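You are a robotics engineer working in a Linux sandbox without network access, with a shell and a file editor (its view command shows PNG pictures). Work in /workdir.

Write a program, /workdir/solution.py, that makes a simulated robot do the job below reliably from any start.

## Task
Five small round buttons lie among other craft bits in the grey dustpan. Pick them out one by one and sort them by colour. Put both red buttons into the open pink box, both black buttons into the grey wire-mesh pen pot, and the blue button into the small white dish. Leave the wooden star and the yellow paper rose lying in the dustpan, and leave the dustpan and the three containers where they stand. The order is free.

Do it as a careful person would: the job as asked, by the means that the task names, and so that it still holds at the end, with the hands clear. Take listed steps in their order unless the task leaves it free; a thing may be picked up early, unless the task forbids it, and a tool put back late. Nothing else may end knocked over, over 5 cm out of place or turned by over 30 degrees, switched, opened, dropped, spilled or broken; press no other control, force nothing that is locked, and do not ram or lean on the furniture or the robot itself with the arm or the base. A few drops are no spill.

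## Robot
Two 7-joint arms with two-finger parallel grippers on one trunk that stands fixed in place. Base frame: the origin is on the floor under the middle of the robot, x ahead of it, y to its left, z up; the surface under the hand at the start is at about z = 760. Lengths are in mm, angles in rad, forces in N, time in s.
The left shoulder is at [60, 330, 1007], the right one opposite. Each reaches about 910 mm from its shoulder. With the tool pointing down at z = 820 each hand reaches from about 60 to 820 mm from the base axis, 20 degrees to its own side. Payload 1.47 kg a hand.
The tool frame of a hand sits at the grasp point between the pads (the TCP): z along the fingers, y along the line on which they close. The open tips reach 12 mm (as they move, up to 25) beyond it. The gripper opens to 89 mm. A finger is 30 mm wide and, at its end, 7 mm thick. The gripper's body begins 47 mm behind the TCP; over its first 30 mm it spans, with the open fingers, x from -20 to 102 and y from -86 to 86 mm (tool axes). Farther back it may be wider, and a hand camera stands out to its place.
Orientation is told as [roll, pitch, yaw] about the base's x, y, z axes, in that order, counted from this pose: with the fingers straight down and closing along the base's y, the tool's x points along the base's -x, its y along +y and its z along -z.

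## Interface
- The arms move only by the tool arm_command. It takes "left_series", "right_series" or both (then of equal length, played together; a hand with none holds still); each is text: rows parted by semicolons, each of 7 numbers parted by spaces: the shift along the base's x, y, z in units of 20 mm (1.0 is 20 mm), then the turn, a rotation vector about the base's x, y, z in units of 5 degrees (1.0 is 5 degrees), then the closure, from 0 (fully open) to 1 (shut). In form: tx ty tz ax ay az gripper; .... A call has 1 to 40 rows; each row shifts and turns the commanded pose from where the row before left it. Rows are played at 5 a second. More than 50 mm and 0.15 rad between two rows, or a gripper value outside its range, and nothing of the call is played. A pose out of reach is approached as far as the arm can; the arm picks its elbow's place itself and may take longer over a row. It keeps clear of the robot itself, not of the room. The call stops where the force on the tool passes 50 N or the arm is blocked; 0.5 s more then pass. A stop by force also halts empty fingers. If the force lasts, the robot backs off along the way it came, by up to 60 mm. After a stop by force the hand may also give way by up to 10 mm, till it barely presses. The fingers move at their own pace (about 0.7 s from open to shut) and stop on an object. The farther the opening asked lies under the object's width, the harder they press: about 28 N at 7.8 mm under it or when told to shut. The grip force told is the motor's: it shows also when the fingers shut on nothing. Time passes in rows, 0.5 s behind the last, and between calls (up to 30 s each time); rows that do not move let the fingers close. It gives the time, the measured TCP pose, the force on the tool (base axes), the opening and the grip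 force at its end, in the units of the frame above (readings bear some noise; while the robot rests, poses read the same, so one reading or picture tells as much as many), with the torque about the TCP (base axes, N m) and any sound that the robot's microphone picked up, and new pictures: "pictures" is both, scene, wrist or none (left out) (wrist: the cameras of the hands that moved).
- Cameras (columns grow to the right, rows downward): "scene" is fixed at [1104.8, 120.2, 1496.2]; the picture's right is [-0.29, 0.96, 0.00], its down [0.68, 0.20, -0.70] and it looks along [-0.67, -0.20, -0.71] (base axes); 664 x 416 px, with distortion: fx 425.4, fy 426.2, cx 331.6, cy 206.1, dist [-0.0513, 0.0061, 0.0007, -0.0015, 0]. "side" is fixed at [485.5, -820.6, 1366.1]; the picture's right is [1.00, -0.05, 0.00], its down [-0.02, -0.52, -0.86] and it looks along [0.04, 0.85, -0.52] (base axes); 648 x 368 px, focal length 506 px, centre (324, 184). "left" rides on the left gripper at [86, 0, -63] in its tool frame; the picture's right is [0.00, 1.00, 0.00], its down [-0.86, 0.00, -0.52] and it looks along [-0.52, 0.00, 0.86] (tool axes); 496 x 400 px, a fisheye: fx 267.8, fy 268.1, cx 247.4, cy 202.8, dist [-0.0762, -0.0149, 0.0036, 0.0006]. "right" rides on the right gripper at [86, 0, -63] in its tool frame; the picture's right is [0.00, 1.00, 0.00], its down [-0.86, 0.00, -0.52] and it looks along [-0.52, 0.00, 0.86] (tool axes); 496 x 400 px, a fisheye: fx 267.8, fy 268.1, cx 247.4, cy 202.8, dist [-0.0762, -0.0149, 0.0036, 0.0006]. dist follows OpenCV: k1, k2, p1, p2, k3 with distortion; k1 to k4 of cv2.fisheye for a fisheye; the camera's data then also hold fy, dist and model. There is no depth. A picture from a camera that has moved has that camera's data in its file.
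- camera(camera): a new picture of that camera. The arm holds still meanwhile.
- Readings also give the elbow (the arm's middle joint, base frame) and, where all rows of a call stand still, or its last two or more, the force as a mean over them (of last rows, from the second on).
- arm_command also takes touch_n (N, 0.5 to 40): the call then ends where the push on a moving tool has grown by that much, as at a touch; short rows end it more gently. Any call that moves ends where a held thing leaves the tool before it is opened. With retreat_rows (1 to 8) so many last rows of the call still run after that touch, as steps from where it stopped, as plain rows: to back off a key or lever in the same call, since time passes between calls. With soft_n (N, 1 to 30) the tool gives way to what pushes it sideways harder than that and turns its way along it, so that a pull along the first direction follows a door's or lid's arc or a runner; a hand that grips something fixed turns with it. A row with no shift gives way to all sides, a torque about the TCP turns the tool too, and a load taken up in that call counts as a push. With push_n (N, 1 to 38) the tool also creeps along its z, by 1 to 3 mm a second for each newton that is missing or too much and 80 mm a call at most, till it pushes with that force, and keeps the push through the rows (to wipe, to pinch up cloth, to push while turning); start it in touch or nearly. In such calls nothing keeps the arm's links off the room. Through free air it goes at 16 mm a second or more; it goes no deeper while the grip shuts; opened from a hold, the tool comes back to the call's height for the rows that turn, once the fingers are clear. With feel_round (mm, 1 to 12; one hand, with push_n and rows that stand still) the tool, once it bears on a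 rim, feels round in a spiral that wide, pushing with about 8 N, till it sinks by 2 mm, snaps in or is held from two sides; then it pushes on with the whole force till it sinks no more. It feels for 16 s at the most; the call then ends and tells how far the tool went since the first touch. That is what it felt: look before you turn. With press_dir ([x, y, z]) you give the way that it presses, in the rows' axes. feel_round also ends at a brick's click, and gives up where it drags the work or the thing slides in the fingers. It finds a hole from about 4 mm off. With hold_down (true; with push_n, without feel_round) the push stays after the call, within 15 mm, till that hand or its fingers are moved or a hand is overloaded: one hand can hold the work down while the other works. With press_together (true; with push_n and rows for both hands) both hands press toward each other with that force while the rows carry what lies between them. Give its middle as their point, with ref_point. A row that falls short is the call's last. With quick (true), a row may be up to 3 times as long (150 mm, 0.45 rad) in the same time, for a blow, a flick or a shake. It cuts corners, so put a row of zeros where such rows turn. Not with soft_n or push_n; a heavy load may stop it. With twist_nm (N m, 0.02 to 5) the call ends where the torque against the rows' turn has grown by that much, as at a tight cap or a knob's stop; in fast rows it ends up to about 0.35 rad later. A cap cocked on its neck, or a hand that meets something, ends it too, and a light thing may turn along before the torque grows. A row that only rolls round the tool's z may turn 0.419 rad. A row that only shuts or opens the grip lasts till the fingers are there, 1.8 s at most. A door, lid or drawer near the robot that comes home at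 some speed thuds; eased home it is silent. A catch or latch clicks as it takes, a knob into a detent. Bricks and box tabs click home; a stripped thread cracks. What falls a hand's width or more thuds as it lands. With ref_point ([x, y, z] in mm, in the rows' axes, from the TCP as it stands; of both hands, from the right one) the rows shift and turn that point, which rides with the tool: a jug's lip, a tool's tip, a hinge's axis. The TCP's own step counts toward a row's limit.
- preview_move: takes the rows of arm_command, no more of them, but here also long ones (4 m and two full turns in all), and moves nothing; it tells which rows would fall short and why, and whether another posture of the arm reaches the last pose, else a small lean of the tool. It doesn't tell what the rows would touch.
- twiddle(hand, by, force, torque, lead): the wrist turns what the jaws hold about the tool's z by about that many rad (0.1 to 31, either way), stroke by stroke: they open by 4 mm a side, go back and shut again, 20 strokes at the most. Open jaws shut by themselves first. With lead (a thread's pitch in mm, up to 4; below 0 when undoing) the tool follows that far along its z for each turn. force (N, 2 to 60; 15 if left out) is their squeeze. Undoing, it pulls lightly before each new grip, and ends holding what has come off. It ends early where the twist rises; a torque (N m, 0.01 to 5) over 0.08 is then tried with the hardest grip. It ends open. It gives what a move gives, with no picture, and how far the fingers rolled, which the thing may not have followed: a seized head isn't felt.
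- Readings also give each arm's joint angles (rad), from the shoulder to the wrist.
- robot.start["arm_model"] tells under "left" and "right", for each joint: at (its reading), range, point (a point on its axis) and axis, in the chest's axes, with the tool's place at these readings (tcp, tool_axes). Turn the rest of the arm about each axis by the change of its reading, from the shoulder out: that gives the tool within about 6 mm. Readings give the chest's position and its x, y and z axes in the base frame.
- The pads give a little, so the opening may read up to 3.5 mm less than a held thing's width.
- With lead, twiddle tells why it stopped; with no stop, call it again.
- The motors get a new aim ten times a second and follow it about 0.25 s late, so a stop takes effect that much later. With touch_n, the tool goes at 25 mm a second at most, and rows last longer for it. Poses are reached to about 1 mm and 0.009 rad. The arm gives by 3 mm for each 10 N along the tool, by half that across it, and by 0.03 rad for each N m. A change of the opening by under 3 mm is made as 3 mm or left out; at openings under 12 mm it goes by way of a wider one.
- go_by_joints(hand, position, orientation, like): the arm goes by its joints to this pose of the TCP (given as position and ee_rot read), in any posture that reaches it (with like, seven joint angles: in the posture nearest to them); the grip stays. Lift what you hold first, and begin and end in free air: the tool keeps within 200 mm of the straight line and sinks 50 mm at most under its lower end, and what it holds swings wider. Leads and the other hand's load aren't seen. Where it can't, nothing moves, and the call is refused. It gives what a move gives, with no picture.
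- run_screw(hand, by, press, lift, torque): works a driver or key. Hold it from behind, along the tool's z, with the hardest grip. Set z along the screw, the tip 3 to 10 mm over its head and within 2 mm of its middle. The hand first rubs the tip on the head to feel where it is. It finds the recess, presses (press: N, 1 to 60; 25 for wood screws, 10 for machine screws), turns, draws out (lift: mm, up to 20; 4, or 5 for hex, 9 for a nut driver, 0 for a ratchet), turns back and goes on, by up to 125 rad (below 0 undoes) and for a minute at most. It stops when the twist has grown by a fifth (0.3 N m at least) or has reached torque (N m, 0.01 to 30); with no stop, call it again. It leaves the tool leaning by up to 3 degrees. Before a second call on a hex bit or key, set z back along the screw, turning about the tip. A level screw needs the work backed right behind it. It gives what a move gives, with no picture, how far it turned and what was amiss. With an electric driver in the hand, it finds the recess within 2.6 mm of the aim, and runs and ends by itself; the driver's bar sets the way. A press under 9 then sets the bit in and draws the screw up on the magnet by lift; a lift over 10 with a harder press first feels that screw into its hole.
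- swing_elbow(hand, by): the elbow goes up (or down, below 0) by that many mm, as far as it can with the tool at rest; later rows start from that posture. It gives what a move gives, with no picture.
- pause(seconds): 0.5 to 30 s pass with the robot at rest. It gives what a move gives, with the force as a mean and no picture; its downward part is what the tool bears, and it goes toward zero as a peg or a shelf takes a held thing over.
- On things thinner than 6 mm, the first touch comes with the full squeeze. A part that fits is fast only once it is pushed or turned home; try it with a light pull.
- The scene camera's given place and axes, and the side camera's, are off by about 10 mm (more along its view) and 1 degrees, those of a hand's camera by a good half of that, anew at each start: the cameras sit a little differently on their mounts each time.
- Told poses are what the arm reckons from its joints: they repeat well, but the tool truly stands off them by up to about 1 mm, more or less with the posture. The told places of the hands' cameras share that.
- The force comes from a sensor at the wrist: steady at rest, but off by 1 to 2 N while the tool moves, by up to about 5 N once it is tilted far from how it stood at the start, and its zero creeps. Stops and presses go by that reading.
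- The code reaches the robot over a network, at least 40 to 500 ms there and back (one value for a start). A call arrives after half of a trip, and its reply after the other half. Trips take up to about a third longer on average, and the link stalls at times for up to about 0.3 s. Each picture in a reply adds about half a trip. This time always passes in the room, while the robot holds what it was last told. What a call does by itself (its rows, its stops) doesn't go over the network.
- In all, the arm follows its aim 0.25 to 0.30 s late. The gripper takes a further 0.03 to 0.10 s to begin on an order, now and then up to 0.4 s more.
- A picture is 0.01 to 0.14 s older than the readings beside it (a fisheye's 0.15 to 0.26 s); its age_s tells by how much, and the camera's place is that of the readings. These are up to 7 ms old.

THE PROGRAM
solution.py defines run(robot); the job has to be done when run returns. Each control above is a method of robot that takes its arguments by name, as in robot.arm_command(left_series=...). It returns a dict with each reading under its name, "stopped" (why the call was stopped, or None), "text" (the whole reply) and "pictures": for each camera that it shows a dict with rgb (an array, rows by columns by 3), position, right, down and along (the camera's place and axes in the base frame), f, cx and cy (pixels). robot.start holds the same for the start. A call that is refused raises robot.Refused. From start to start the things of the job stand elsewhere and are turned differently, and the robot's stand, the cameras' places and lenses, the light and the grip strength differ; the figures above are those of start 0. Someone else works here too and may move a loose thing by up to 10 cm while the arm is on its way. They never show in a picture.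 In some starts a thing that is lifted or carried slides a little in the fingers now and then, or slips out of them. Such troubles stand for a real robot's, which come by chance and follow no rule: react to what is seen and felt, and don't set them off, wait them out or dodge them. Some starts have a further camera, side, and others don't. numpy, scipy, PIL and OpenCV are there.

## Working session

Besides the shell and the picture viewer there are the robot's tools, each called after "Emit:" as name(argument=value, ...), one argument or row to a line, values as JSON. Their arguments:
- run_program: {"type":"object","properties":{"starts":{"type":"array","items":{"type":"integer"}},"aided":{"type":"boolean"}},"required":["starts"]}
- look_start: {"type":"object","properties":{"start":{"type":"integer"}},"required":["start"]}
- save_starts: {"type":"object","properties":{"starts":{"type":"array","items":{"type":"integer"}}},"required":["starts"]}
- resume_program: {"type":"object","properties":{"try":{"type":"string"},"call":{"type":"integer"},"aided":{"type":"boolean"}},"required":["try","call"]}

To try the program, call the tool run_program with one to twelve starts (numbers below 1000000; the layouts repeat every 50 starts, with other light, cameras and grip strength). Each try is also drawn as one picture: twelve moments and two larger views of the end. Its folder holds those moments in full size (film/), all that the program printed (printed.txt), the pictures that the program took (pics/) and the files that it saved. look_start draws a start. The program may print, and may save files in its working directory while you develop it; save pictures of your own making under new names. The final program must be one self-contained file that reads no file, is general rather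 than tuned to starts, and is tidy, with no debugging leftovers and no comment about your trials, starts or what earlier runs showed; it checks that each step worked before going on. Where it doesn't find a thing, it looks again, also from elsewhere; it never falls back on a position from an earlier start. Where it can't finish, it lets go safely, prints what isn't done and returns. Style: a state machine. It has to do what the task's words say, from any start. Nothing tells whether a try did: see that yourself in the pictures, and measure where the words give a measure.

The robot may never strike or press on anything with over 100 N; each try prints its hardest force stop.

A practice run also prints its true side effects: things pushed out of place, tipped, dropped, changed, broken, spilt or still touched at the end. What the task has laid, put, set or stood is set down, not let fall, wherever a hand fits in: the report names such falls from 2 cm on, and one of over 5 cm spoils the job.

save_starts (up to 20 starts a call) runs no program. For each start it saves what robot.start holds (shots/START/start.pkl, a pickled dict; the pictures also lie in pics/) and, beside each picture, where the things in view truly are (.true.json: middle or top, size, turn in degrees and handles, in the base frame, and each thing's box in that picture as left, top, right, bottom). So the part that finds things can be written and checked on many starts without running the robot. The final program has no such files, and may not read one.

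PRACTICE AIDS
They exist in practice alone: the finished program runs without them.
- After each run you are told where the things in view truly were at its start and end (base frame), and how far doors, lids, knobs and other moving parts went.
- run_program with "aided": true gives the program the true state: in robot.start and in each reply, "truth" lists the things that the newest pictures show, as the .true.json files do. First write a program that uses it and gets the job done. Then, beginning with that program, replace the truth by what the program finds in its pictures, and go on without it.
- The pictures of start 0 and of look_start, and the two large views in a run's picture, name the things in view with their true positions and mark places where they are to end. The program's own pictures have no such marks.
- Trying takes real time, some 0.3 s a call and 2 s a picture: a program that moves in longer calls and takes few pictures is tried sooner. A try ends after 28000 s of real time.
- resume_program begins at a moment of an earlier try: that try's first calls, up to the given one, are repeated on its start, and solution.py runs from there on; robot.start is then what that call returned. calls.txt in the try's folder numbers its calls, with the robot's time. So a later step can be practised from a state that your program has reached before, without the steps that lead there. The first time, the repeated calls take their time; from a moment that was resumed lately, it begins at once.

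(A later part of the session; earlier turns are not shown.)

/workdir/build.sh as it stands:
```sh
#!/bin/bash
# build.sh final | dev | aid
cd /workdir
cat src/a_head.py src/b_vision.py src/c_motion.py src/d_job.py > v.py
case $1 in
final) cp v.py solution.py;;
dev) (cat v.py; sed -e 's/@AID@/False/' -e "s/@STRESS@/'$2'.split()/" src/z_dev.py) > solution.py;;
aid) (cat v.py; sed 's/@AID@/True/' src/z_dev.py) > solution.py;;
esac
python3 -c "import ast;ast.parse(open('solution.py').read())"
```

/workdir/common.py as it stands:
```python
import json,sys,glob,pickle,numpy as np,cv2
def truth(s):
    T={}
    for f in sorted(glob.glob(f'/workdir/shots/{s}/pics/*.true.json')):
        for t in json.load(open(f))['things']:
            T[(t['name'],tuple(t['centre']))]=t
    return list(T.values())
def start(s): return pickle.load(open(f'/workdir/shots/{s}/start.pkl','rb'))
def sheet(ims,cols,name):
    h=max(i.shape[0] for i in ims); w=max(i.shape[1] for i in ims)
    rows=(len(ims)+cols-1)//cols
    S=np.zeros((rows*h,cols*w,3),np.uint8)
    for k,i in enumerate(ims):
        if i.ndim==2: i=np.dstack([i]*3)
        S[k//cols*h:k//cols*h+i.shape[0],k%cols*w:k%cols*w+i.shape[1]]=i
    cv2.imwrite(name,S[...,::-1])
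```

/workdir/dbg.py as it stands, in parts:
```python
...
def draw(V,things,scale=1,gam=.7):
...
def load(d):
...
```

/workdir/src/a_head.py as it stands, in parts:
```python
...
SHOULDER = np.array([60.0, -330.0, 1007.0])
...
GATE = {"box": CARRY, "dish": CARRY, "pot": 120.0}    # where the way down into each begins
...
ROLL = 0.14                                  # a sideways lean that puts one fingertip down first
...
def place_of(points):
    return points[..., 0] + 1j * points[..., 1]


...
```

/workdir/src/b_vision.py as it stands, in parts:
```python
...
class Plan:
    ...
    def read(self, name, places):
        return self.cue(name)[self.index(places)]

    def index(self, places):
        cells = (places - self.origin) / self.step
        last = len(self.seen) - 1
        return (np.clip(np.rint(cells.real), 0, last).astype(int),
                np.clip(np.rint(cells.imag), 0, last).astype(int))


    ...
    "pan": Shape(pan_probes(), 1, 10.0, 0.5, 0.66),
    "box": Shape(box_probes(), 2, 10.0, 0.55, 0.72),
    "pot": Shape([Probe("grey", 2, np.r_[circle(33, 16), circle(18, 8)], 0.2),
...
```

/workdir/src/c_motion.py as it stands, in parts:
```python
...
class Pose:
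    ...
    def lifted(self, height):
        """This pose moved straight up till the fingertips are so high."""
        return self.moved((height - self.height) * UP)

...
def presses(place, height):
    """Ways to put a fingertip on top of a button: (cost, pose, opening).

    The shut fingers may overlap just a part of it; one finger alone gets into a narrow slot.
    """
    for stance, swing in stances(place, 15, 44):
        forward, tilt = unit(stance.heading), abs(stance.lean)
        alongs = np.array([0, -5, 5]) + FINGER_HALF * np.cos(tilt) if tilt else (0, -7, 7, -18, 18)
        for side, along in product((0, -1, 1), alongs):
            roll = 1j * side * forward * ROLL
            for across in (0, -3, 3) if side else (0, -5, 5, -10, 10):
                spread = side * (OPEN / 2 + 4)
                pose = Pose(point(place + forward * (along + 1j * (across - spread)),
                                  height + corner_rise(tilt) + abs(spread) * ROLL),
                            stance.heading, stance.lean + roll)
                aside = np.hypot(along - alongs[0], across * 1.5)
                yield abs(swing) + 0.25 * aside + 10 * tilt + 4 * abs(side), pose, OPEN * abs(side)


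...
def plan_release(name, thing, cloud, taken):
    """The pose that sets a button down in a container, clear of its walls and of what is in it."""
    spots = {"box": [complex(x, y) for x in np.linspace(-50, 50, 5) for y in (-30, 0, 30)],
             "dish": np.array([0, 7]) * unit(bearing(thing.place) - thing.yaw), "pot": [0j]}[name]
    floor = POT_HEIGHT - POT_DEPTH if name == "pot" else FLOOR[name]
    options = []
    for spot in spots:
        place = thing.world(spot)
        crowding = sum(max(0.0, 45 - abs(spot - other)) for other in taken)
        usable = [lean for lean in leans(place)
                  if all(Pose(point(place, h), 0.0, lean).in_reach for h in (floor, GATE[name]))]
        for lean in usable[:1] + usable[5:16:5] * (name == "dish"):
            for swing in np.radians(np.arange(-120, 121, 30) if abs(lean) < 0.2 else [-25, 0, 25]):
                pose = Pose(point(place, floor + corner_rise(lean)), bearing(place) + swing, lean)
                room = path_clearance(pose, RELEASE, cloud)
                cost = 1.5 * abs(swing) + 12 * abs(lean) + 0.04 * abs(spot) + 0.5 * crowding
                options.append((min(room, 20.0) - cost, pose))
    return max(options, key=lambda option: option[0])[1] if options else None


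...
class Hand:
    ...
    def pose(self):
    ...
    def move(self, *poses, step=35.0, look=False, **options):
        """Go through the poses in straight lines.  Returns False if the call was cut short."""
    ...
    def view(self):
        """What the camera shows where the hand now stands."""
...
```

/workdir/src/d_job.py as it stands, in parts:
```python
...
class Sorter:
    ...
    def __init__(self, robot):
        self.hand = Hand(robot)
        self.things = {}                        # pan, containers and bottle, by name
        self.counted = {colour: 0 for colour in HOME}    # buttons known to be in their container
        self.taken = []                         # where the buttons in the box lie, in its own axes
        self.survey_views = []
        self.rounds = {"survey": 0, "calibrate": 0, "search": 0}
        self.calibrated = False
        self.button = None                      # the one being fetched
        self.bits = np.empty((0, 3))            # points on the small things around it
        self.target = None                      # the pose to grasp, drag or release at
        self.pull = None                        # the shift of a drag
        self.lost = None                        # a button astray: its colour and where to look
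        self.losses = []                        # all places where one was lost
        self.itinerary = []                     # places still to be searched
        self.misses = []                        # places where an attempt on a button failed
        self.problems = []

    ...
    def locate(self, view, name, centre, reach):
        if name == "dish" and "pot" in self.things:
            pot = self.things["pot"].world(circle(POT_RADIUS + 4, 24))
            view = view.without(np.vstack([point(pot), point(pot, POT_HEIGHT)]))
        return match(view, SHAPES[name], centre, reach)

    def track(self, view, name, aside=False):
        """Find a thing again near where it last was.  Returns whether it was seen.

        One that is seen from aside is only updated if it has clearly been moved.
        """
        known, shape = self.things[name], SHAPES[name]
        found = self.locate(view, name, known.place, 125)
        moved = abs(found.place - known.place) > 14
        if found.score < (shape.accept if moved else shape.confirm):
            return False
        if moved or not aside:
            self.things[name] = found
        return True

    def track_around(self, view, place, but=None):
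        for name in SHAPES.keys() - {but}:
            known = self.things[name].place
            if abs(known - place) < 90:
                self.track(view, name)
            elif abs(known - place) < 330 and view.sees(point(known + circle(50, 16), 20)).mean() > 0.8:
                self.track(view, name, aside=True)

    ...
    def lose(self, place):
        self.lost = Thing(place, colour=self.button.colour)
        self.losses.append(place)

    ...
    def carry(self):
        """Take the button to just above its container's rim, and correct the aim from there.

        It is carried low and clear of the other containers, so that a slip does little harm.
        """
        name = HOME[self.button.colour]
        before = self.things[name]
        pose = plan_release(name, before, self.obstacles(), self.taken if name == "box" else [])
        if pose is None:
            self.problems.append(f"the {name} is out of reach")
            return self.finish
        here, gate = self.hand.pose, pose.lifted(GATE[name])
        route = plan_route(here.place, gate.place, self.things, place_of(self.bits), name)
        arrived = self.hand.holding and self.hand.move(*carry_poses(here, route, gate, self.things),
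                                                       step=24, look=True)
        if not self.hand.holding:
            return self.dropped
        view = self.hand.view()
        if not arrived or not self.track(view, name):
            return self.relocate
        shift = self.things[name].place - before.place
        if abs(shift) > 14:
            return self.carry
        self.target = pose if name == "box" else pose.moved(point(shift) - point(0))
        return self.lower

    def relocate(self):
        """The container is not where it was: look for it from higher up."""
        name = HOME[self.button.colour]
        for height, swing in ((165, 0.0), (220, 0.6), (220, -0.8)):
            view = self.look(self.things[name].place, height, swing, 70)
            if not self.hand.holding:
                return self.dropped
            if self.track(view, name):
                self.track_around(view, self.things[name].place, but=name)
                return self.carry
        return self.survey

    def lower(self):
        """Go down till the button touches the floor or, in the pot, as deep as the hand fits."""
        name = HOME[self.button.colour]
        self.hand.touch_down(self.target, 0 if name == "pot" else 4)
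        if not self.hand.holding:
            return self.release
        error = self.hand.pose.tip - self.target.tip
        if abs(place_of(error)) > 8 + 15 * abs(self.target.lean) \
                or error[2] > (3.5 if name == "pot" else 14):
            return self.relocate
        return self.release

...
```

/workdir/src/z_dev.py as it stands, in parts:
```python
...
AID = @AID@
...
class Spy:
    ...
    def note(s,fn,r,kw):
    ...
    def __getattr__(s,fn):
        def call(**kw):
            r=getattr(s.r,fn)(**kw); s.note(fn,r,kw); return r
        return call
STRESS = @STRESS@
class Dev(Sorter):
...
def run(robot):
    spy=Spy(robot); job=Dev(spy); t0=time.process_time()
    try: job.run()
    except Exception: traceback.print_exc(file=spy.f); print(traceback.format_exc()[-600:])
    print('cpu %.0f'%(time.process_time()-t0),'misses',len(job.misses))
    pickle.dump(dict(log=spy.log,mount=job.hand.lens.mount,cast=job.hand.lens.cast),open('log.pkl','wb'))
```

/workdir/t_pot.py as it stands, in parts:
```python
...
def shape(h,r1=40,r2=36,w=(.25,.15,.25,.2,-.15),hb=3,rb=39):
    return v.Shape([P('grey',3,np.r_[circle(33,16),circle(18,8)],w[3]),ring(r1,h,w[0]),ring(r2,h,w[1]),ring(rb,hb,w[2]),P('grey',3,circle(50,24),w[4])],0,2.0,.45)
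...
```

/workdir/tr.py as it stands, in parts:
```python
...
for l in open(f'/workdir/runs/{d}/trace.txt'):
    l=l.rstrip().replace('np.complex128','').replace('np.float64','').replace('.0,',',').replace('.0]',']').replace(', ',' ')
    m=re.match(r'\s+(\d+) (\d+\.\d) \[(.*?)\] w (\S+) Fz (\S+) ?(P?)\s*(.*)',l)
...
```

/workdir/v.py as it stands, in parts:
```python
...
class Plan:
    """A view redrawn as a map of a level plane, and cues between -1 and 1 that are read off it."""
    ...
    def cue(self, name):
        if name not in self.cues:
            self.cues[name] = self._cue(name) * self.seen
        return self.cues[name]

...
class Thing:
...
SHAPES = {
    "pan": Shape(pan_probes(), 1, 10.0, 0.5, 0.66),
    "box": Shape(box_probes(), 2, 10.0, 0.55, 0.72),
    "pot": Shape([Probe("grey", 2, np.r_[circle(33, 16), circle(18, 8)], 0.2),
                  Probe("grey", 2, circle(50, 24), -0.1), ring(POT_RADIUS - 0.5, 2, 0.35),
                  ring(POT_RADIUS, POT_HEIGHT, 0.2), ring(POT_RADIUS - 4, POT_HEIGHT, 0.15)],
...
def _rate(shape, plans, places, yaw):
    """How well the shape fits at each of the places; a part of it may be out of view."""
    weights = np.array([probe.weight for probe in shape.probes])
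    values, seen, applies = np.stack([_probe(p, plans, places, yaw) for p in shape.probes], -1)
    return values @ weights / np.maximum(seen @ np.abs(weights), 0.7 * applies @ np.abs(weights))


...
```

View /workdir/runs/012_start42/film.png

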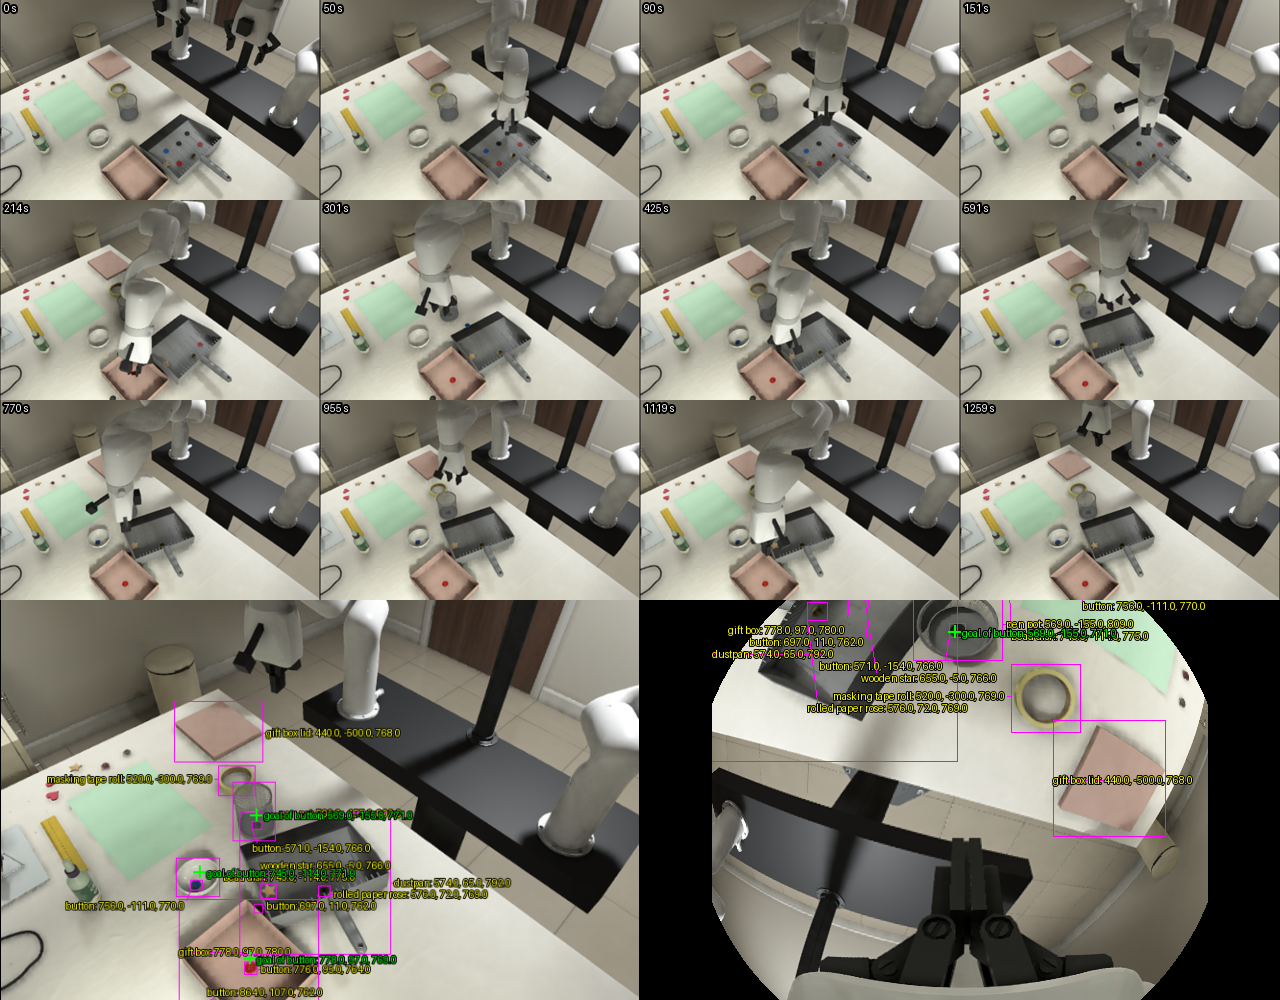

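```bash
cd /workdir && python3 tr.py 012_start42 22 58 l | cut -c1-430; grep "grasp at" runs/012_start42/trace.txt | sed -n 4p | sed 's/np.float64//;s/np.complex128//'
```

```text
 | 22 t190 506,-168,134.3 w27.3P  {pot (573-145.5j) 0 score 0.69 err 1.5}
CHOOSE | 23 t193 521,114,165.5 w27.3P  {pot (574.5-145j) 0 score 0.55 err 1.8} {dish (747.5-118.5j) 0 score 0.73 err 5.1} {pan (520.6+113.8j) 90 score 0.86 err 2.3}
REACH ('red' (581.7+169.1j))  pan(55,-61)  err2.0 z5 tilt0 | 24 t195 579,162,124.2 w36.5  | 25 t200 582,168,53.1 w36.5P 
GRASP | 26 t202 582,169,16.3 w36.5  | 27 t205 582,168,2.9 w36.5 TOUCH | 28 t207 582,168,3.6 w22.0  | 29 t208 581,169,12.6 w22.0 
CARRY | 30 t214 731,98,44.4 w22.0P  {box (741.2+103.8j) 92 score 0.99 err 2.3}
LOWER | 31 t217 730,98,17.8 w22.0  | 32 t219 730,98,5.1 w22.0 TOUCH
RELEASE | 33 t221 730,98,6.1 w26.4  | 34 t223 703,79,134.0 w26.4P  {box (740.6+104.4j) 92 score 1.00 err 1.7}
CHOOSE | 35 t226 520,114,164.8 w26.4P  {pot (573.5-146.5j) 0 score 0.54 err 2.5} {dish (747-117.5j) 0 score 0.74 err 4.0} {pan (520.6+115j) 90 score 0.86 err 1.1} | 36 t229 521,115,165.0 w26.4P  {pan (520.6+115j) 90 score 0.85 err 1.1}
REACH ('red' (462.2+168.7j))  pan(54,58)  err2.6 z5 tilt0 | 37 t233 462,169,125.3 w35.7  | 38 t237 463,170,51.8 w35.7P 
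GRASP | 39 t240 462,169,15.5 w35.7  | 40 t243 462,169,2.5 w35.7 TOUCH | 41 t244 462,169,3.5 w21.5  | 42 t246 461,169,12.3 w21.5 
CARRY | 43 t253 760,122,42.5 w21.5P  {box (720+123.8j) 2 score 0.63 err 27.5}
RELOCATE | 44 t256 659,53,165.0 w21.5P  {box (740.6+103.8j) 92 score 0.98 err 2.3} {dish (745-117.5j) 0 score 0.74 err 3.5} {pan (550+113.8j) 90 score 0.40 err 29.1}
CARRY | 45 t260 758,122,42.2 w21.5P  {box (720+122.5j) 1 score 0.62 err 26.7}
RELOCATE | 46 t263 660,52,164.9 w21.5P  {box (740+103.8j) 92 score 0.97 err 2.5} {dish (743.5-117.5j) 0 score 0.75 err 3.8} {pan (550+113.8j) 91 score 0.40 err 29.1}
CARRY | 47 t266 660,52,48.2 w11.6P LEFT
DROPPED ('red' (462.2+168.7j)) [[739 104 764 0] [656 52 762 180] [838 108 762 180] [574 -143 766 0] [544 -14 771 79]]
CHOOSE | 48 t268 652,47,165.0 w35.7P  {dish (744.5-118.5j) 0 score 0.75 err 4.5} {box (740.6+104.4j) 92 score 0.96 err 1.7} {pan (543.8+113.1j) 91 score 0.58 err 22.9} | 49 t272 652,47,165.1 w35.7P  {pot (570.5-148.5j) 0 score 0.56 err 5.1} {box (740+103.8j) 92 score 0.94 err 2.5} | 50 t276 652,47,165.3 w35.7P  {box (741.2+105j) 92 score 0.97 err 1.0} {pan (520.6+113.8j) 90 score 0.82 err 2.3}
REACH ('red' (655.9+51j))  pan(-64,-135) box11 err1.0 z2 tilt0 | 51 t279 611,48,125.5 w35.7  | 52 t283 621,50,50.7 w35.7P 
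DRAG | 53 t286 628,50,18.6 w35.7  | 54 t288 628,50,8.9 w35.7 TOUCH
   TRUTH moved box (741+106j) (750+105j)
   TRUTH moved pan (521+116j) (536+72j) | 55 t296 627,-61,2.7 w35.7 
CHOOSE | 56 t301 656,-58,163.7 w35.7P  {dish (745-114.5j) 0 score 0.75 err 0.5} {pan (535+68.8j) 82 score 0.79 err 3.2} | 57 t304 657,-59,166.0 w35.7P  {pot (570-146j) 0 score 0.57 err 3.6} {dish (745-114j) 0 score 0.69 err 0.0} {box (748.1+101.9j) 90 score 0.89 err 3.6} | 58 t309 656,-59,163.9 w35.7P  {dish (745-117j) 0 score 0.71 err 3.0} {pan (535.6+71.2j) 81 score 0.82 err 0.7}
REACH ('red' (665.6+33.1j))  pan(-16,-134) box2 err2.0 z2 tilt0
MISSED
CHOOSE
      grasp at Pose(tip=array([630.96669626,  49.88474765, 767.08      ]), heading=(1.6160503997927937), lean=(0.1398566692848547+0.006333407972551762j)) open 36.0 pull [   0. -110.    0.]
```

```bash
cd /workdir && python3 tr.py 012_start42 66 77 | cut -c1-330; python3 tr.py 012_start42 12 22 | cut -c1-330; python3 - <<'EOF'
from dbg import *
from v import *
ims=[]
for V in load('runs/012_start42'):
    if V.i in (30,43):
        T=Thing(*V.e['T']['box']); 
        plans={h:Plan(V,T.place,150,1.0,h) for h in {p.height for p in SHAPES['box'].probes}}
        T.score=v._rate(SHAPES['box'],plans,np.array([T.place]),T.yaw)[0]
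        ims.append(draw(V,[('box',T)]))
        P=plans[2]; ims.append(cv2.resize(np.uint8(127+127*P.cue('pink')),(400,400)))
sheet(ims,4,'pics/a.png')
EOF
```

```text
 | 66 t338 550,-57,124.7 w35.7  | 67 t343 551,-56,53.1 w35.7P 
GRASP | 68 t346 549,-58,12.6 w35.7  | 69 t348 550,-58,-0.6 w35.7 TOUCH | 70 t350 550,-58,-0.1 w22.0  | 71 t352 549,-58,9.6 w22.0 
CARRY | 72 t356 743,-116,45.7 w22.0P 
LOWER | 73 t359 746,-115,19.9 w22.0  | 74 t362 745,-115,7.8 w22.0 TOUCH
RELEASE | 75 t363 745,-115,9.1 w26.7  | 76 t366 735,-118,134.1 w26.7P 
CHOOSE | 77 t369 535,70,166.1 w26.7P 
 | 12 t161 521,108,125.9 w35.7  | 13 t166 522,108,51.8 w35.7P 
GRASP | 14 t168 522,109,15.9 w35.7  | 15 t171 521,109,3.2 w35.7 TOUCH | 16 t173 522,109,3.6 w21.5  | 17 t174 522,109,12.8 w21.5 
CARRY | 18 t179 572,-146,120.2 w21.5P 
LOWER | 19 t183 572,-145,61.0 w21.5  | 20 t185 572,-145,49.8 w21.5 
RELEASE | 21 t187 573,-145,50.3 w27.3  | 22 t190 506,-168,134.3 w27.3P 
CHOOSE
```

View /workdir/pics/a.png

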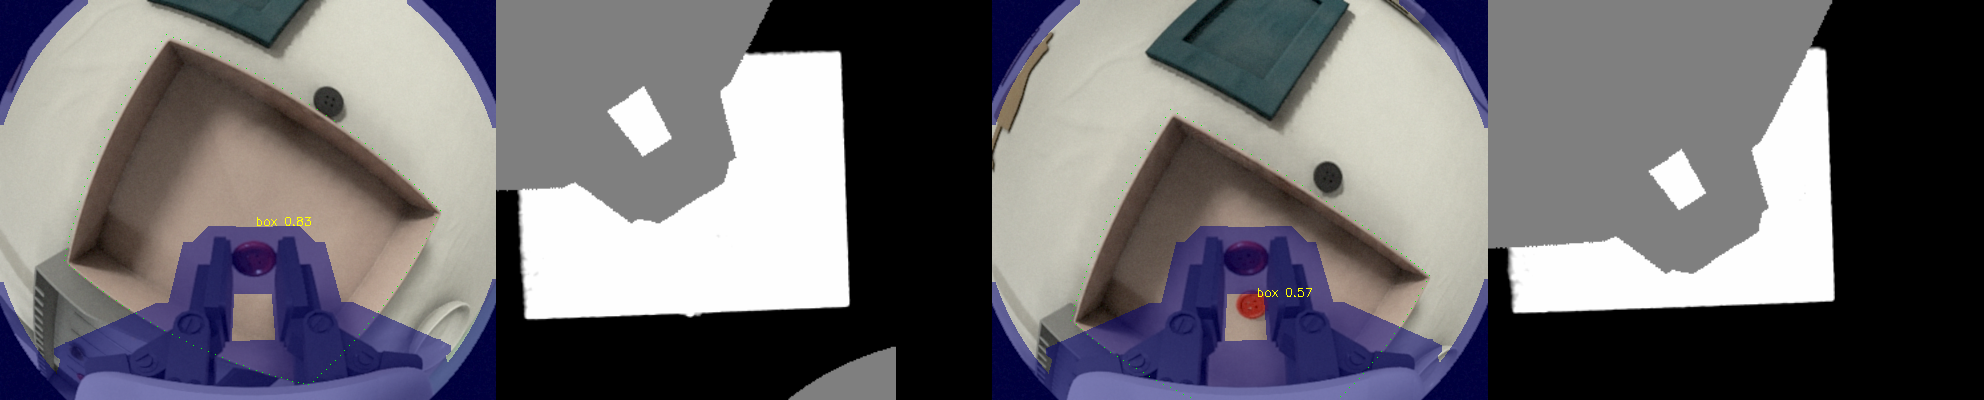

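```bash
cd /workdir && python3 - <<'EOF'
def sub(f,a,b):
    s=open(f).read(); assert s.count(a)==1,(f,a,s.count(a))
    open(f,'w').write(s.replace(a,b))
def between(f,a,b,new):
    s=open(f).read(); i=s.index(a); j=s.index(b,i); open(f,'w').write(s[:i]+new+s[j:])
A,B,C,D,Z='src/a_head.py','src/b_vision.py','src/c_motion.py','src/d_job.py','src/z_dev.py'
sub(C,"roll = 1j * side * forward * ROLL","roll = -1j * side * forward * ROLL")
sub(B,"2, 10.0, 0.55, 0.72","2, 10.0, 0.5, 0.72")
sub(C,'''        crowding = sum(max(0.0, 45 - abs(spot - other)) for other in taken)
''','''        crowding = sum(max(0.0, 40 - abs(spot - other)) for other in taken)
        beyond = max(0.0, abs(place - place_of(SHOULDER)) - abs(thing.place - place_of(SHOULDER)))
''')
sub(C,'''                cost = 1.5 * abs(swing) + 12 * abs(lean) + 0.04 * abs(spot) + 0.5 * crowding
''','''                cost = 1.5 * abs(swing) + 12 * abs(lean) + 0.04 * abs(spot) + 0.5 * crowding \\
                    + 0.2 * beyond
''')
between(D,"        known, shape = self.things[name], SHAPES[name]\n","        if found.score < (shape.accept if moved",'''        known, shape = self.things[name], SHAPES[name]
        found = self.locate(view, name, known.place, 125)
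        if abs(found.place - known.place) > 14:
            unmoved = self.locate(view, name, known.place, 6)
            found = unmoved if unmoved.score > found.score - 0.1 else found
        moved = abs(found.place - known.place) > 14
''')
sub(D,'''        view = self.hand.view()
        if not arrived or not self.track(view, name):
            return self.relocate
''','''        checked, self.relocated = self.relocated, False
        if not arrived or not (self.track(self.hand.view(), name) or checked):
            return self.relocate
''')
sub(D,'''                self.track_around(view, self.things[name].place, but=name)
''','''                self.track_around(view, self.things[name].place, but=name)
                self.relocated = True
''')
sub(D,"        self.calibrated = False\n","        self.calibrated = False\n        self.relocated = False                  # the container ahead has just been seen from above\n")
sub(D,'''                or error[2] > (3.5 if name == "pot" else 14):
            return self.relocate
''','''                or error[2] > (4 if name == "pot" else 14):
            self.hand.move(self.hand.pose.lifted(GATE[name]))
            return self.carry
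''')
sub(D,'''        self.lost = Thing(place, colour=self.button.colour)
''','''        self.lost, self.relocated = Thing(place, colour=self.button.colour), False
''')
sub(Z,"            r=getattr(s.r,fn)(**kw); s.note(fn,r,kw); return r","            r=getattr(s.r,fn)(**kw); s.note(fn,r,kw)\n            if r.get('clock',0)>@LIMIT@: raise RuntimeError('time limit of the test')\n            return r")
s=open('build.sh').read()
s=s.replace("-e 's/@AID@/False/'","-e 's/@AID@/False/' -e \"s/@LIMIT@/${3:-900}/\"")
open('build.sh','w').write(s)
sub(Z,"print(traceback.format_exc()[-600:])","print(traceback.format_exc()[-600:] if 'time limit of' not in traceback.format_exc() else 'test time limit')")
EOF
./build.sh dev "" 430; OMP_NUM_THREADS=1 timeout 500 python3 t_spot.py | head -16 | cut -c1-110
```

```text
28 (-19-108j) d705 GRASP head2 lean0 open36 aside(-6+0j) room0.5 0.2 0.0
 0 (-49-134j) d641 DRAG head92 lean8 open36 aside-25j room1.1 to (-19-134j) 0.0 0.5
28 (-68-133j) d702 DRAG head88 lean8 open36 aside(-0-25j) room1.5 to (-38-133j) 0.0 0.4
33 (-35-133j) d710 DRAG head100 lean8 open36 aside(18+25j) room0.4 to (-145-133j) 0.0 0.4
42 (-55-134j) d711 DRAG head93 lean8 open36 aside-25j room1.3 to (-85-134j) 0.0 0.5
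 4 (79-108j) d602 DRAG head1 lean0 open0 aside(-7-5j) room3.8 to (71-79j) 0.2 0.3
 4 (80-56j) d568 GRASP head95 lean0 open36 aside(-10-0j) room6.0 0.2 0.0
46 (78+107j) d508 DRAG head0 lean0 open0 aside(7-5j) room5.0 to (70+78j) 0.1 0.2
49 (82-30j) d653 DRAG head53 lean0 open0 aside(-7-5j) room3.2 to (67-56j) 0.2 0.2
49 (92+36j) d625 DRAG head89 lean0 open0 aside(-18-0j) room3.9 to (71+57j) 0.1 0.3
49 (96+60j) d616 DRAG head61 lean0 open0 aside(-18-10j) room1.2 to (67+52j) 0.1 0.3
43 (-50-106j) d631 DRAG head18 lean0 open0 aside(-7-0j) room4.4 to (-29-85j) 0.0 0.1
 0 (20+110j) d506 GRASP head-6 lean0 open36 aside(10-0j) room2.3 0.1 0.0
 0 (50-110j) d680 DRAG head25 lean0 open0 aside(-7+10j) room3.9 to (64-57j) 0.2 0.3
 0 (-90-110j) d599 DRAG head90 lean0 open0 aside0j room3.5 to (-143-96j) 0.0 0.1
 0 (10-134j) d674 DRAG head96 lean8 open36 aside(-18-25j) room0.9 to (40-134j) 0.0 0.5
```

Emit:
resume_program(
  try="011_start42",
  call=40,
  aided=true,
)

```text
start 42: the program ran to its end; ended at 431 s after 103 calls; force stops 0; side effects: none; picture: runs/013_start42/film.png
truly, at the start (base frame, mm): button middle [581.0, 170.0, 765.0], turned -90.0 degrees; gift box middle [741.0, 106.0, 780.0], turned 92.0 degrees; button middle [461.0, 170.0, 765.0], turned -90.0 degrees; button middle [461.0, 100.0, 766.0], turned -90.0 degrees; pen pot middle [573.0, -144.0, 809.0], turned -47.0 degrees; button middle [521.0, 110.0, 766.0], turned -90.0 degrees; button middle [581.0, 100.0, 766.0], turned -90.0 degrees; bead dish middle [745.0, -114.0, 775.0], turned 31.0 degrees; dustpan middle [521.0, 178.0, 792.0], turned -90.0 degrees; rolled paper rose middle [521.0, 185.0, 769.0], turned -90.0 degrees; masking tape roll middle [520.0, -300.0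, 769.0], turned -90.0 degrees
truly, at the end (base frame, mm): button middle [740.0, 105.0, 764.0], turned -130.0 degrees; gift box middle [741.0, 106.0, 780.0], turned 92.0 degrees; button middle [706.0, 128.0, 764.0], turned -175.0 degrees; button middle [838.0, 108.0, 762.0], turned -77.0 degrees; pen pot middle [573.0, -144.0, 809.0], turned -47.0 degrees; button middle [581.0, -133.0, 766.0], turned 43.0 degrees; button middle [747.0, -114.0, 770.0], turned -117.0 degrees; bead dish middle [745.0, -114.0, 775.0], turned 31.0 degrees; glue bottle cap middle [925.0, -225.0, 880.0], turned -105.0 degrees; glue bottle middle [925.0, -225.0, 824.0], turned -105.0 degrees; green paper sheet middle [750.0, -368.0, 762.0], its own corners [[641.0, -223.0, 761.0], [649.0, -518.0, 770.0], [859.0, -511.0, 774.0], [851.0, -217.0, 761.0]], 100% lying open; masking tape roll middle [520.0, -300.0, 769.0], turned -90.0 degrees; wooden star middle [620.0, 140.0, 766.0], turned -90.0 degrees; dustpan middle [521.0, 179.0, 792.0], turned -90.0 degrees; ruler middle [915.0, -400.0, 761.0], turned -91.0 degrees; rolled paper rose middle [521.0, 187.0, 769.0], turned -90.0 degrees
truly, parts that move: printer print key slides from 0 (shut) to 2 (open) mm: -0 at the start, -0 to -0 on the way, -0 at the end; printer power key slides from 0 (shut) to 2 (open) mm: -0 at the start, -0 to -0 on the way, -0 at the end
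a black button slipped out of the fingers
a red button slipped out of the fingers
test time limit
cpu 15 misses 3
```

```bash
cd /workdir && python3 sm.py 013_ | cut -c1-150 | head; n=$(grep -n TOPPLE runs/013_start42/trace.txt | head -1 | cut -d: -f1); sed -n "$n,+8p" runs/013_start42/trace.txt | cut -c1-140; ./build.sh dev "side back corner out out out lip pot pot dishout bit far far" 520
```

```text
== 013_start42
   @12 black pan(-5,1)  err2.0 z6 tilt0 | gc LEFT dropped
   @20 black pan(-9,-2)  err1.6 z6 tilt0 | OK
   @45 red pan(55,59)  err0.7 z5 tilt0 | gc LEFT dropped
   @53 red pan(-47,-49)  err1.9 z6 tilt0 | OK audit search
   @75 blue pan(-131,-23)  err2.5 z11 tilt79 | topple
   @79 blue pan(-135,-33)  err1.6 z2 tilt0 | drag
   @85 blue pan(-134,-5)  err1.6 z2 tilt0 | OK audit if r.get('clock',0)>430: raise RuntimeError('time limit of the test') RuntimeError: time limit of
TOPPLE ('blue', np.complex128(543.6-16.5j))  pan(-131,-23)  err2.5 z11 tilt79
   75 344.1 [515.4, -58.3, 909.3] w 26.4 Fz -0.4 P  
   76 346.2 [521.7, -2.9, 910.3] w 0.0 Fz -0.2   
   77 353.1 [551.8, -18.6, 795.7] w 0.0 Fz -0.1   
CHOOSE ('blue', np.complex128(543.6-16.5j))  
   78 355.7 [543.1, -15.8, 950.2] w 0.0 Fz -0.1 P  
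      locate dish (746.5-116j) 0 score 0.75 err 2.5 
      locate pot (573-146.5j) 0 score 0.58 err 2.5 
      locate pan (520.6+116.9j) 90 score 0.81 err 1.0 
```

Emit:
run_program(
  starts=[50,78,93,77,55,35,31],
  aided=true,
)

```text
start 50: the program ran to its end; ended at 525 s after 182 calls; force stops 0; side effects: button on the floor; button is still touched; picture: runs/014_start50/film.png
truly, at the start (base frame, mm): button middle [530.0, 113.0, 765.0], turned -90.0 degrees; gift box middle [690.0, 63.0, 780.0], turned -90.0 degrees; button middle [410.0, 113.0, 765.0], turned -90.0 degrees; button middle [410.0, 43.0, 766.0], turned -90.0 degrees; pen pot middle [375.0, -298.0, 809.0], turned -136.0 degrees; button middle [470.0, 53.0, 766.0], turned -90.0 degrees; button middle [530.0, 43.0, 766.0], turned -90.0 degrees; bead dish middle [819.0, -134.0, 775.0], turned -79.0 degrees; rolled paper rose middle [470.0, 128.0, 769.0], turned -90.0 degrees; dustpan middle [470.0, 121.0, 792.0], turned -90.0 degrees; wooden star middle [570.0, 81.0, 766.0], turned -90.0 degrees
truly, at the end (base frame, mm): button middle [685.0, 63.0, 764.0], turned -130.0 degrees; gift box middle [690.0, 63.0, 780.0], turned -90.0 degrees; button middle [690.0, 7.0, 807.0], turned -129.0 degrees; button middle [-38.0, -306.0, 2.0], turned 121.0 degrees; pen pot middle [375.0, -298.0, 809.0], turned -136.0 degrees; button middle [377.0, -299.0, 766.0], turned -86.0 degrees; button middle [817.0, -135.0, 770.0], turned -114.0 degrees; bead dish middle [819.0, -134.0, 775.0], turned -79.0 degrees; wooden star middle [570.0, 87.0, 766.0], turned -87.0 degrees; dustpan middle [468.0, 125.0, 792.0], turned -89.0 degrees; photo frame middle [876.0, 158.0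, 765.0], turned -90.0 degrees; rolled paper rose middle [471.0, 131.0, 769.0], turned -94.0 degrees; glue bottle middle [925.0, -225.0, 824.0], turned -105.0 degrees; glue bottle cap middle [925.0, -225.0, 880.0], turned -105.0 degrees; masking tape roll middle [520.0, -300.0, 769.0], turned -90.0 degrees; green paper sheet middle [750.0, -368.0, 762.0], its own corners [[641.0, -223.0, 761.0], [649.0, -518.0, 770.0], [859.0, -511.0, 774.0], [851.0, -217.0, 761.0]], 100% lying open
truly, parts that move: glue gun stand turns from 0 (shut) to 95 (open) degrees: 0.2 at the start, 0.2 to 0.2 on the way, 0.2 at the end
test time limit
cpu 26 misses 13

start 78: the program ran to its end; ended at 522 s after 170 calls; force stops 0; side effects: button is still touched; gift box is still touched; picture: runs/014_start78/film.png
truly, at the start (base frame, mm): button middle [608.0, 120.0, 765.0], turned -90.0 degrees; gift box middle [768.0, 70.0, 780.0], turned -90.0 degrees; button middle [488.0, 120.0, 765.0], turned -90.0 degrees; button middle [488.0, 50.0, 766.0], turned -90.0 degrees; pen pot middle [589.0, -226.0, 809.0], turned 87.0 degrees; button middle [548.0, 60.0, 766.0], turned -90.0 degrees; button middle [608.0, 50.0, 766.0], turned -90.0 degrees; bead dish middle [915.0, -108.0, 775.0], turned 162.0 degrees; masking tape roll middle [520.0, -350.0, 769.0], turned -90.0 degrees; rolled paper rose middle [548.0, 135.0, 769.0], turned -90.0 degrees; dustpan middle [548.0, 128.0, 792.0], turned -90.0 degrees
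truly, at the end (base frame, mm): button middle [795.0, 43.0, 771.0], turned -121.0 degrees; gift box middle [768.0, 70.0, 780.0], turned -90.0 degrees; button middle [764.0, 70.0, 764.0], turned -80.0 degrees; button middle [587.0, -223.0, 766.0], turned -116.0 degrees; pen pot middle [589.0, -225.0, 809.0], turned 89.0 degrees; button middle [571.0, -225.0, 768.0], turned -140.0 degrees; button middle [911.0, -107.0, 770.0], turned -116.0 degrees; bead dish middle [912.0, -109.0, 775.0], turned 159.0 degrees; wooden star middle [650.0, 84.0, 766.0], turned -91.0 degrees; photo frame middle [954.0, 166.0, 765.0], turned -90.0 degrees; dustpan middle [551.0, 125.0, 792.0], turned -91.0 degrees; rolled paper rose middle [551.0, 132.0, 769.0], turned -91.0 degrees; printer print key middle [1083.0, 59.0, 791.0], slid to -0.0 (shut 0.0, open 2.0); printer power key middle [1083.0, 121.0, 791.0], slid to -0.0 (shut 0.0, open 2.0); glue bottle middle [925.0, -275.0, 824.0], turned -105.0 degrees; cardboard dress cut-out middle [755.0, 385.0, 762.0], turned -85.0 degrees
truly, parts that move: printer print key slides from 0 (shut) to 2 (open) mm: -0 at the start, -0 to -0 on the way, -0 at the end; glue gun stand turns from 0 (shut) to 95 (open) degrees: 0.2 at the start, 0.2 to 0.2 on the way, 0.2 at the end; printer power key slides from 0 (shut) to 2 (open) mm: -0 at the start, -0 to -0 on the way, -0 at the end
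a red button slipped out of the fingers
test time limit
cpu 21 misses 7

start 93: the program ran to its end; ended at 185 s after 60 calls; force stops 0; side effects: none; picture: runs/014_start93/film.png
truly, at the start (base frame, mm): button middle [542.0, 120.0, 765.0], turned -90.0 degrees; gift box middle [702.0, 70.0, 780.0], turned -90.0 degrees; button middle [422.0, 120.0, 765.0], turned -90.0 degrees; button middle [422.0, 50.0, 766.0], turned -90.0 degrees; pen pot middle [680.0, -114.0, 809.0], turned 25.0 degrees; button middle [482.0, 60.0, 766.0], turned -90.0 degrees; button middle [542.0, 50.0, 766.0], turned -90.0 degrees; bead dish middle [849.0, 33.0, 775.0], turned -179.0 degrees; rolled paper rose middle [482.0, 135.0, 769.0], turned -90.0 degrees; masking tape roll middle [470.0, -350.0, 769.0], turned -90.0 degrees; dustpan middle [482.0, 128.0, 792.0], turned -90.0 degrees
truly, at the end (base frame, mm): button middle [541.0, 121.0, 765.0], turned -90.0 degrees; gift box middle [701.0, 70.0, 780.0], turned -90.0 degrees; button middle [421.0, 121.0, 765.0], turned -90.0 degrees; button middle [792.0, -10.0, 762.0], turned -106.0 degrees; pen pot middle [680.0, -114.0, 809.0], turned 25.0 degrees; button middle [481.0, 61.0, 766.0], turned -90.0 degrees; button middle [482.0, 46.0, 768.0], turned -87.0 degrees; bead dish middle [893.0, -10.0, 775.0], turned -178.0 degrees; masking tape roll middle [470.0, -350.0, 769.0], turned -90.0 degrees; cardboard base middle [399.0, 628.0, 765.0], turned 0.0 degrees; dustpan middle [481.0, 129.0, 792.0], turned -90.0 degrees; wooden star middle [581.0, 89.0, 766.0], turned -90.0 degrees; green paper sheet middle [700.0, -418.0, 762.0], its own corners [[591.0, -273.0, 761.0], [599.0, -568.0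, 770.0], [809.0, -561.0, 774.0], [801.0, -267.0, 761.0]], 100% lying open; rolled paper rose middle [482.0, 136.0, 769.0], turned -90.0 degrees
truly, parts that move: printer print key slides from 0 (shut) to 2 (open) mm: -0 at the start, -0 to -0 on the way, -0 at the end; printer power key slides from 0 (shut) to 2 (open) mm: -0 at the start, -0 to -0 on the way, -0 at the end
not done: the dish is out of reach; only 0 of 2 red seen in the box; only 0 of 2 black seen in the pot; only 0 of 1 blue seen in the dish
cpu 12 misses 5

start 77: the program ran to its end; ended at 420 s after 156 calls; force stops 0; side effects: none; picture: runs/014_start77/film.png
truly, at the start (base frame, mm): button middle [495.0, 170.0, 765.0], turned -90.0 degrees; gift box middle [654.0, 150.0, 780.0], turned -91.0 degrees; button middle [375.0, 170.0, 765.0], turned -90.0 degrees; button middle [375.0, 100.0, 766.0], turned -90.0 degrees; pen pot middle [395.0, -133.0, 809.0], turned -37.0 degrees; button middle [435.0, 110.0, 766.0], turned -90.0 degrees; button middle [495.0, 100.0, 766.0], turned -90.0 degrees; bead dish middle [851.0, -9.0, 775.0], turned -99.0 degrees; rolled paper rose middle [435.0, 185.0, 769.0], turned -90.0 degrees; dustpan middle [435.0, 178.0, 792.0], turned -90.0 degrees; masking tape roll middle [420.0, -300.0, 769.0], turned -90.0 degrees; wooden star middle [535.0, 138.0, 766.0], turned -90.0 degrees
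truly, at the end (base frame, mm): button middle [647.0, 146.0, 764.0], turned -69.0 degrees; gift box middle [654.0, 150.0, 780.0], turned -91.0 degrees; button middle [656.0, 108.0, 764.0], turned -90.0 degrees; button middle [384.0, -136.0, 766.0], turned -121.0 degrees; pen pot middle [394.0, -131.0, 809.0], turned -38.0 degrees; button middle [384.0, -137.0, 769.0], turned -124.0 degrees; button middle [852.0, -8.0, 770.0], turned -173.0 degrees; bead dish middle [851.0, -9.0, 775.0], turned -99.0 degrees; masking tape roll middle [420.0, -300.0, 769.0], turned -90.0 degrees; green paper sheet middle [650.0, -368.0, 762.0], its own corners [[541.0, -223.0, 761.0], [549.0, -518.0, 770.0], [759.0, -511.0, 774.0], [751.0, -217.0, 761.0]], 100% lying open; glue bottle cap middle [825.0, -225.0, 880.0], turned -105.0 degrees; cardboard base middle [349.0, 678.0, 765.0], turned 0.0 degrees; gift box lid middle [340.0, -500.0, 768.0], turned -90.0 degrees
truly, parts that move: printer print key slides from 0 (shut) to 2 (open) mm: -0 at the start, -0 to -0 on the way, -0 at the end; printer power key slides from 0 (shut) to 2 (open) mm: -0 at the start, -0 to -0 on the way, -0 at the end
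all buttons sorted
cpu 18 misses 5

start 55: the program ran to its end; ended at 525 s after 183 calls; force stops 0; side effects: none; picture: runs/014_start55/film.png
truly, at the start (base frame, mm): button middle [529.0, 120.0, 765.0], turned -90.0 degrees; gift box middle [689.0, 70.0, 780.0], turned -90.0 degrees; button middle [409.0, 120.0, 765.0], turned -90.0 degrees; button middle [409.0, 50.0, 766.0], turned -90.0 degrees; pen pot middle [344.0, -202.0, 809.0], turned -64.0 degrees; button middle [469.0, 60.0, 766.0], turned -90.0 degrees; button middle [529.0, 50.0, 766.0], turned -90.0 degrees; bead dish middle [871.0, -96.0, 775.0], turned 117.0 degrees; rolled paper rose middle [469.0, 135.0, 769.0], turned -90.0 degrees; dustpan middle [469.0, 128.0, 792.0], turned -90.0 degrees; masking tape roll middle [470.0, -350.0, 769.0], turned -90.0 degrees
truly, at the end (base frame, mm): button middle [691.0, 68.0, 764.0], turned -136.0 degrees; gift box middle [691.0, 71.0, 780.0], turned -90.0 degrees; button middle [661.0, 43.0, 764.0], turned -175.0 degrees; button middle [334.0, -209.0, 766.0], turned -102.0 degrees; pen pot middle [345.0, -204.0, 809.0], turned -64.0 degrees; button middle [367.0, -195.0, 766.0], turned -89.0 degrees; button middle [605.0, 67.0, 762.0], turned -129.0 degrees; bead dish middle [871.0, -96.0, 775.0], turned 117.0 degrees; wooden star middle [568.0, 89.0, 766.0], turned -90.0 degrees; dustpan middle [468.0, 129.0, 792.0], turned -90.0 degrees; rolled paper rose middle [468.0, 136.0, 769.0], turned -90.0 degrees; photo frame middle [875.0, 166.0, 765.0], turned -90.0 degrees; cardboard base middle [399.0, 628.0, 765.0], turned 0.0 degrees; cardboard dress cut-out middle [705.0, 385.0, 762.0], turned -85.0 degrees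; glue bottle cap middle [875.0, -275.0, 880.0], turned -105.0 degrees
truly, parts that move: printer print key slides from 0 (shut) to 2 (open) mm: -0 at the start, -0 to -0 on the way, -0 at the end; printer power key slides from 0 (shut) to 2 (open) mm: -0 at the start, -0 to -0 on the way, -0 at the end
test time limit
cpu 30 misses 8

start 35: the program ran to its end; ended at 428 s after 152 calls; force stops 0; side effects: none; picture: runs/014_start35/film.png
truly, at the start (base frame, mm): button middle [480.0, 32.0, 765.0], turned -90.0 degrees; gift box middle [640.0, -18.0, 780.0], turned -90.0 degrees; button middle [360.0, 32.0, 765.0], turned -90.0 degrees; button middle [360.0, -38.0, 766.0], turned -90.0 degrees; pen pot middle [468.0, -273.0, 809.0], turned 135.0 degrees; button middle [420.0, -28.0, 766.0], turned -90.0 degrees; button middle [480.0, -38.0, 766.0], turned -90.0 degrees; bead dish middle [833.0, -221.0, 775.0], turned -54.0 degrees; masking tape roll middle [470.0, -400.0, 769.0], turned -90.0 degrees; dustpan middle [420.0, 40.0, 792.0], turned -90.0 degrees; wooden star middle [520.0, 0.0, 766.0], turned -90.0 degrees; rolled paper rose middle [420.0, 47.0, 769.0], turned -90.0 degrees
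truly, at the end (base frame, mm): button middle [637.0, -17.0, 764.0], turned -131.0 degrees; gift box middle [640.0, -18.0, 780.0], turned -90.0 degrees; button middle [637.0, -79.0, 764.0], turned 59.0 degrees; button middle [476.0, -272.0, 766.0], turned -168.0 degrees; pen pot middle [468.0, -273.0, 809.0], turned 135.0 degrees; button middle [466.0, -274.0, 769.0], turned -126.0 degrees; button middle [845.0, -220.0, 770.0], turned 111.0 degrees; bead dish middle [833.0, -221.0, 775.0], turned -54.0 degrees; masking tape roll middle [470.0, -400.0, 769.0], turned -90.0 degrees; dustpan middle [374.0, 24.0, 792.0], turned -84.0 degrees; wooden star middle [478.0, -5.0, 766.0], turned -84.0 degrees; rolled paper rose middle [381.0, 28.0, 769.0], turned -89.0 degrees; cardboard base middle [399.0, 578.0, 765.0], turned 0.0 degrees
truly, parts that move: printer print key slides from 0 (shut) to 2 (open) mm: -0 at the start, -0 to -0 on the way, -0 at the end; glue gun stand turns from 0 (shut) to 95 (open) degrees: 0.2 at the start, 0.2 to 0.2 on the way, 0.2 at the end
all buttons sorted
cpu 23 misses 4

start 31: the program ran to its end; ended at 477 s after 169 calls; force stops 0; side effects: none; picture: runs/014_start31/film.png
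truly, at the start (base frame, mm): button middle [434.0, 70.0, 765.0], turned -90.0 degrees; gift box middle [594.0, 20.0, 780.0], turned -90.0 degrees; button middle [314.0, 70.0, 765.0], turned -90.0 degrees; button middle [314.0, 0.0, 766.0], turned -90.0 degrees; pen pot middle [417.0, -261.0, 809.0], turned 120.0 degrees; button middle [374.0, 10.0, 766.0], turned -90.0 degrees; button middle [434.0, 0.0, 766.0], turned -90.0 degrees; bead dish middle [565.0, -159.0, 775.0], turned -86.0 degrees; rolled paper rose middle [374.0, 85.0, 769.0], turned -90.0 degrees; dustpan middle [374.0, 78.0, 792.0], turned -90.0 degrees; wooden star middle [474.0, 38.0, 766.0], turned -90.0 degrees; masking tape roll middle [470.0, -400.0, 769.0], turned -90.0 degrees
truly, at the end (base frame, mm): button middle [602.0, 25.0, 764.0], turned -175.0 degrees; gift box middle [594.0, 20.0, 780.0], turned -90.0 degrees; button middle [563.0, 19.0, 764.0], turned -171.0 degrees; button middle [414.0, -249.0, 766.0], turned -137.0 degrees; pen pot middle [416.0, -259.0, 809.0], turned 118.0 degrees; button middle [415.0, -256.0, 769.0], turned 149.0 degrees; button middle [571.0, -155.0, 770.0], turned -108.0 degrees; bead dish middle [565.0, -159.0, 775.0], turned -86.0 degrees; masking tape roll middle [470.0, -400.0, 769.0], turned -90.0 degrees; dustpan middle [378.0, 79.0, 792.0], turned -88.0 degrees; wooden star middle [480.0, 50.0, 766.0], turned -89.0 degrees; cardboard base middle [399.0, 578.0, 765.0], turned 0.0 degrees; rolled paper rose middle [377.0, 86.0, 769.0], turned -88.0 degrees
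truly, parts that move: printer print key slides from 0 (shut) to 2 (open) mm: -0 at the start, -0 to -0 on the way, -0 at the end
a red button slipped out of the fingers
a red button slipped out of the fingers
all buttons sorted
cpu 22 misses 4
```

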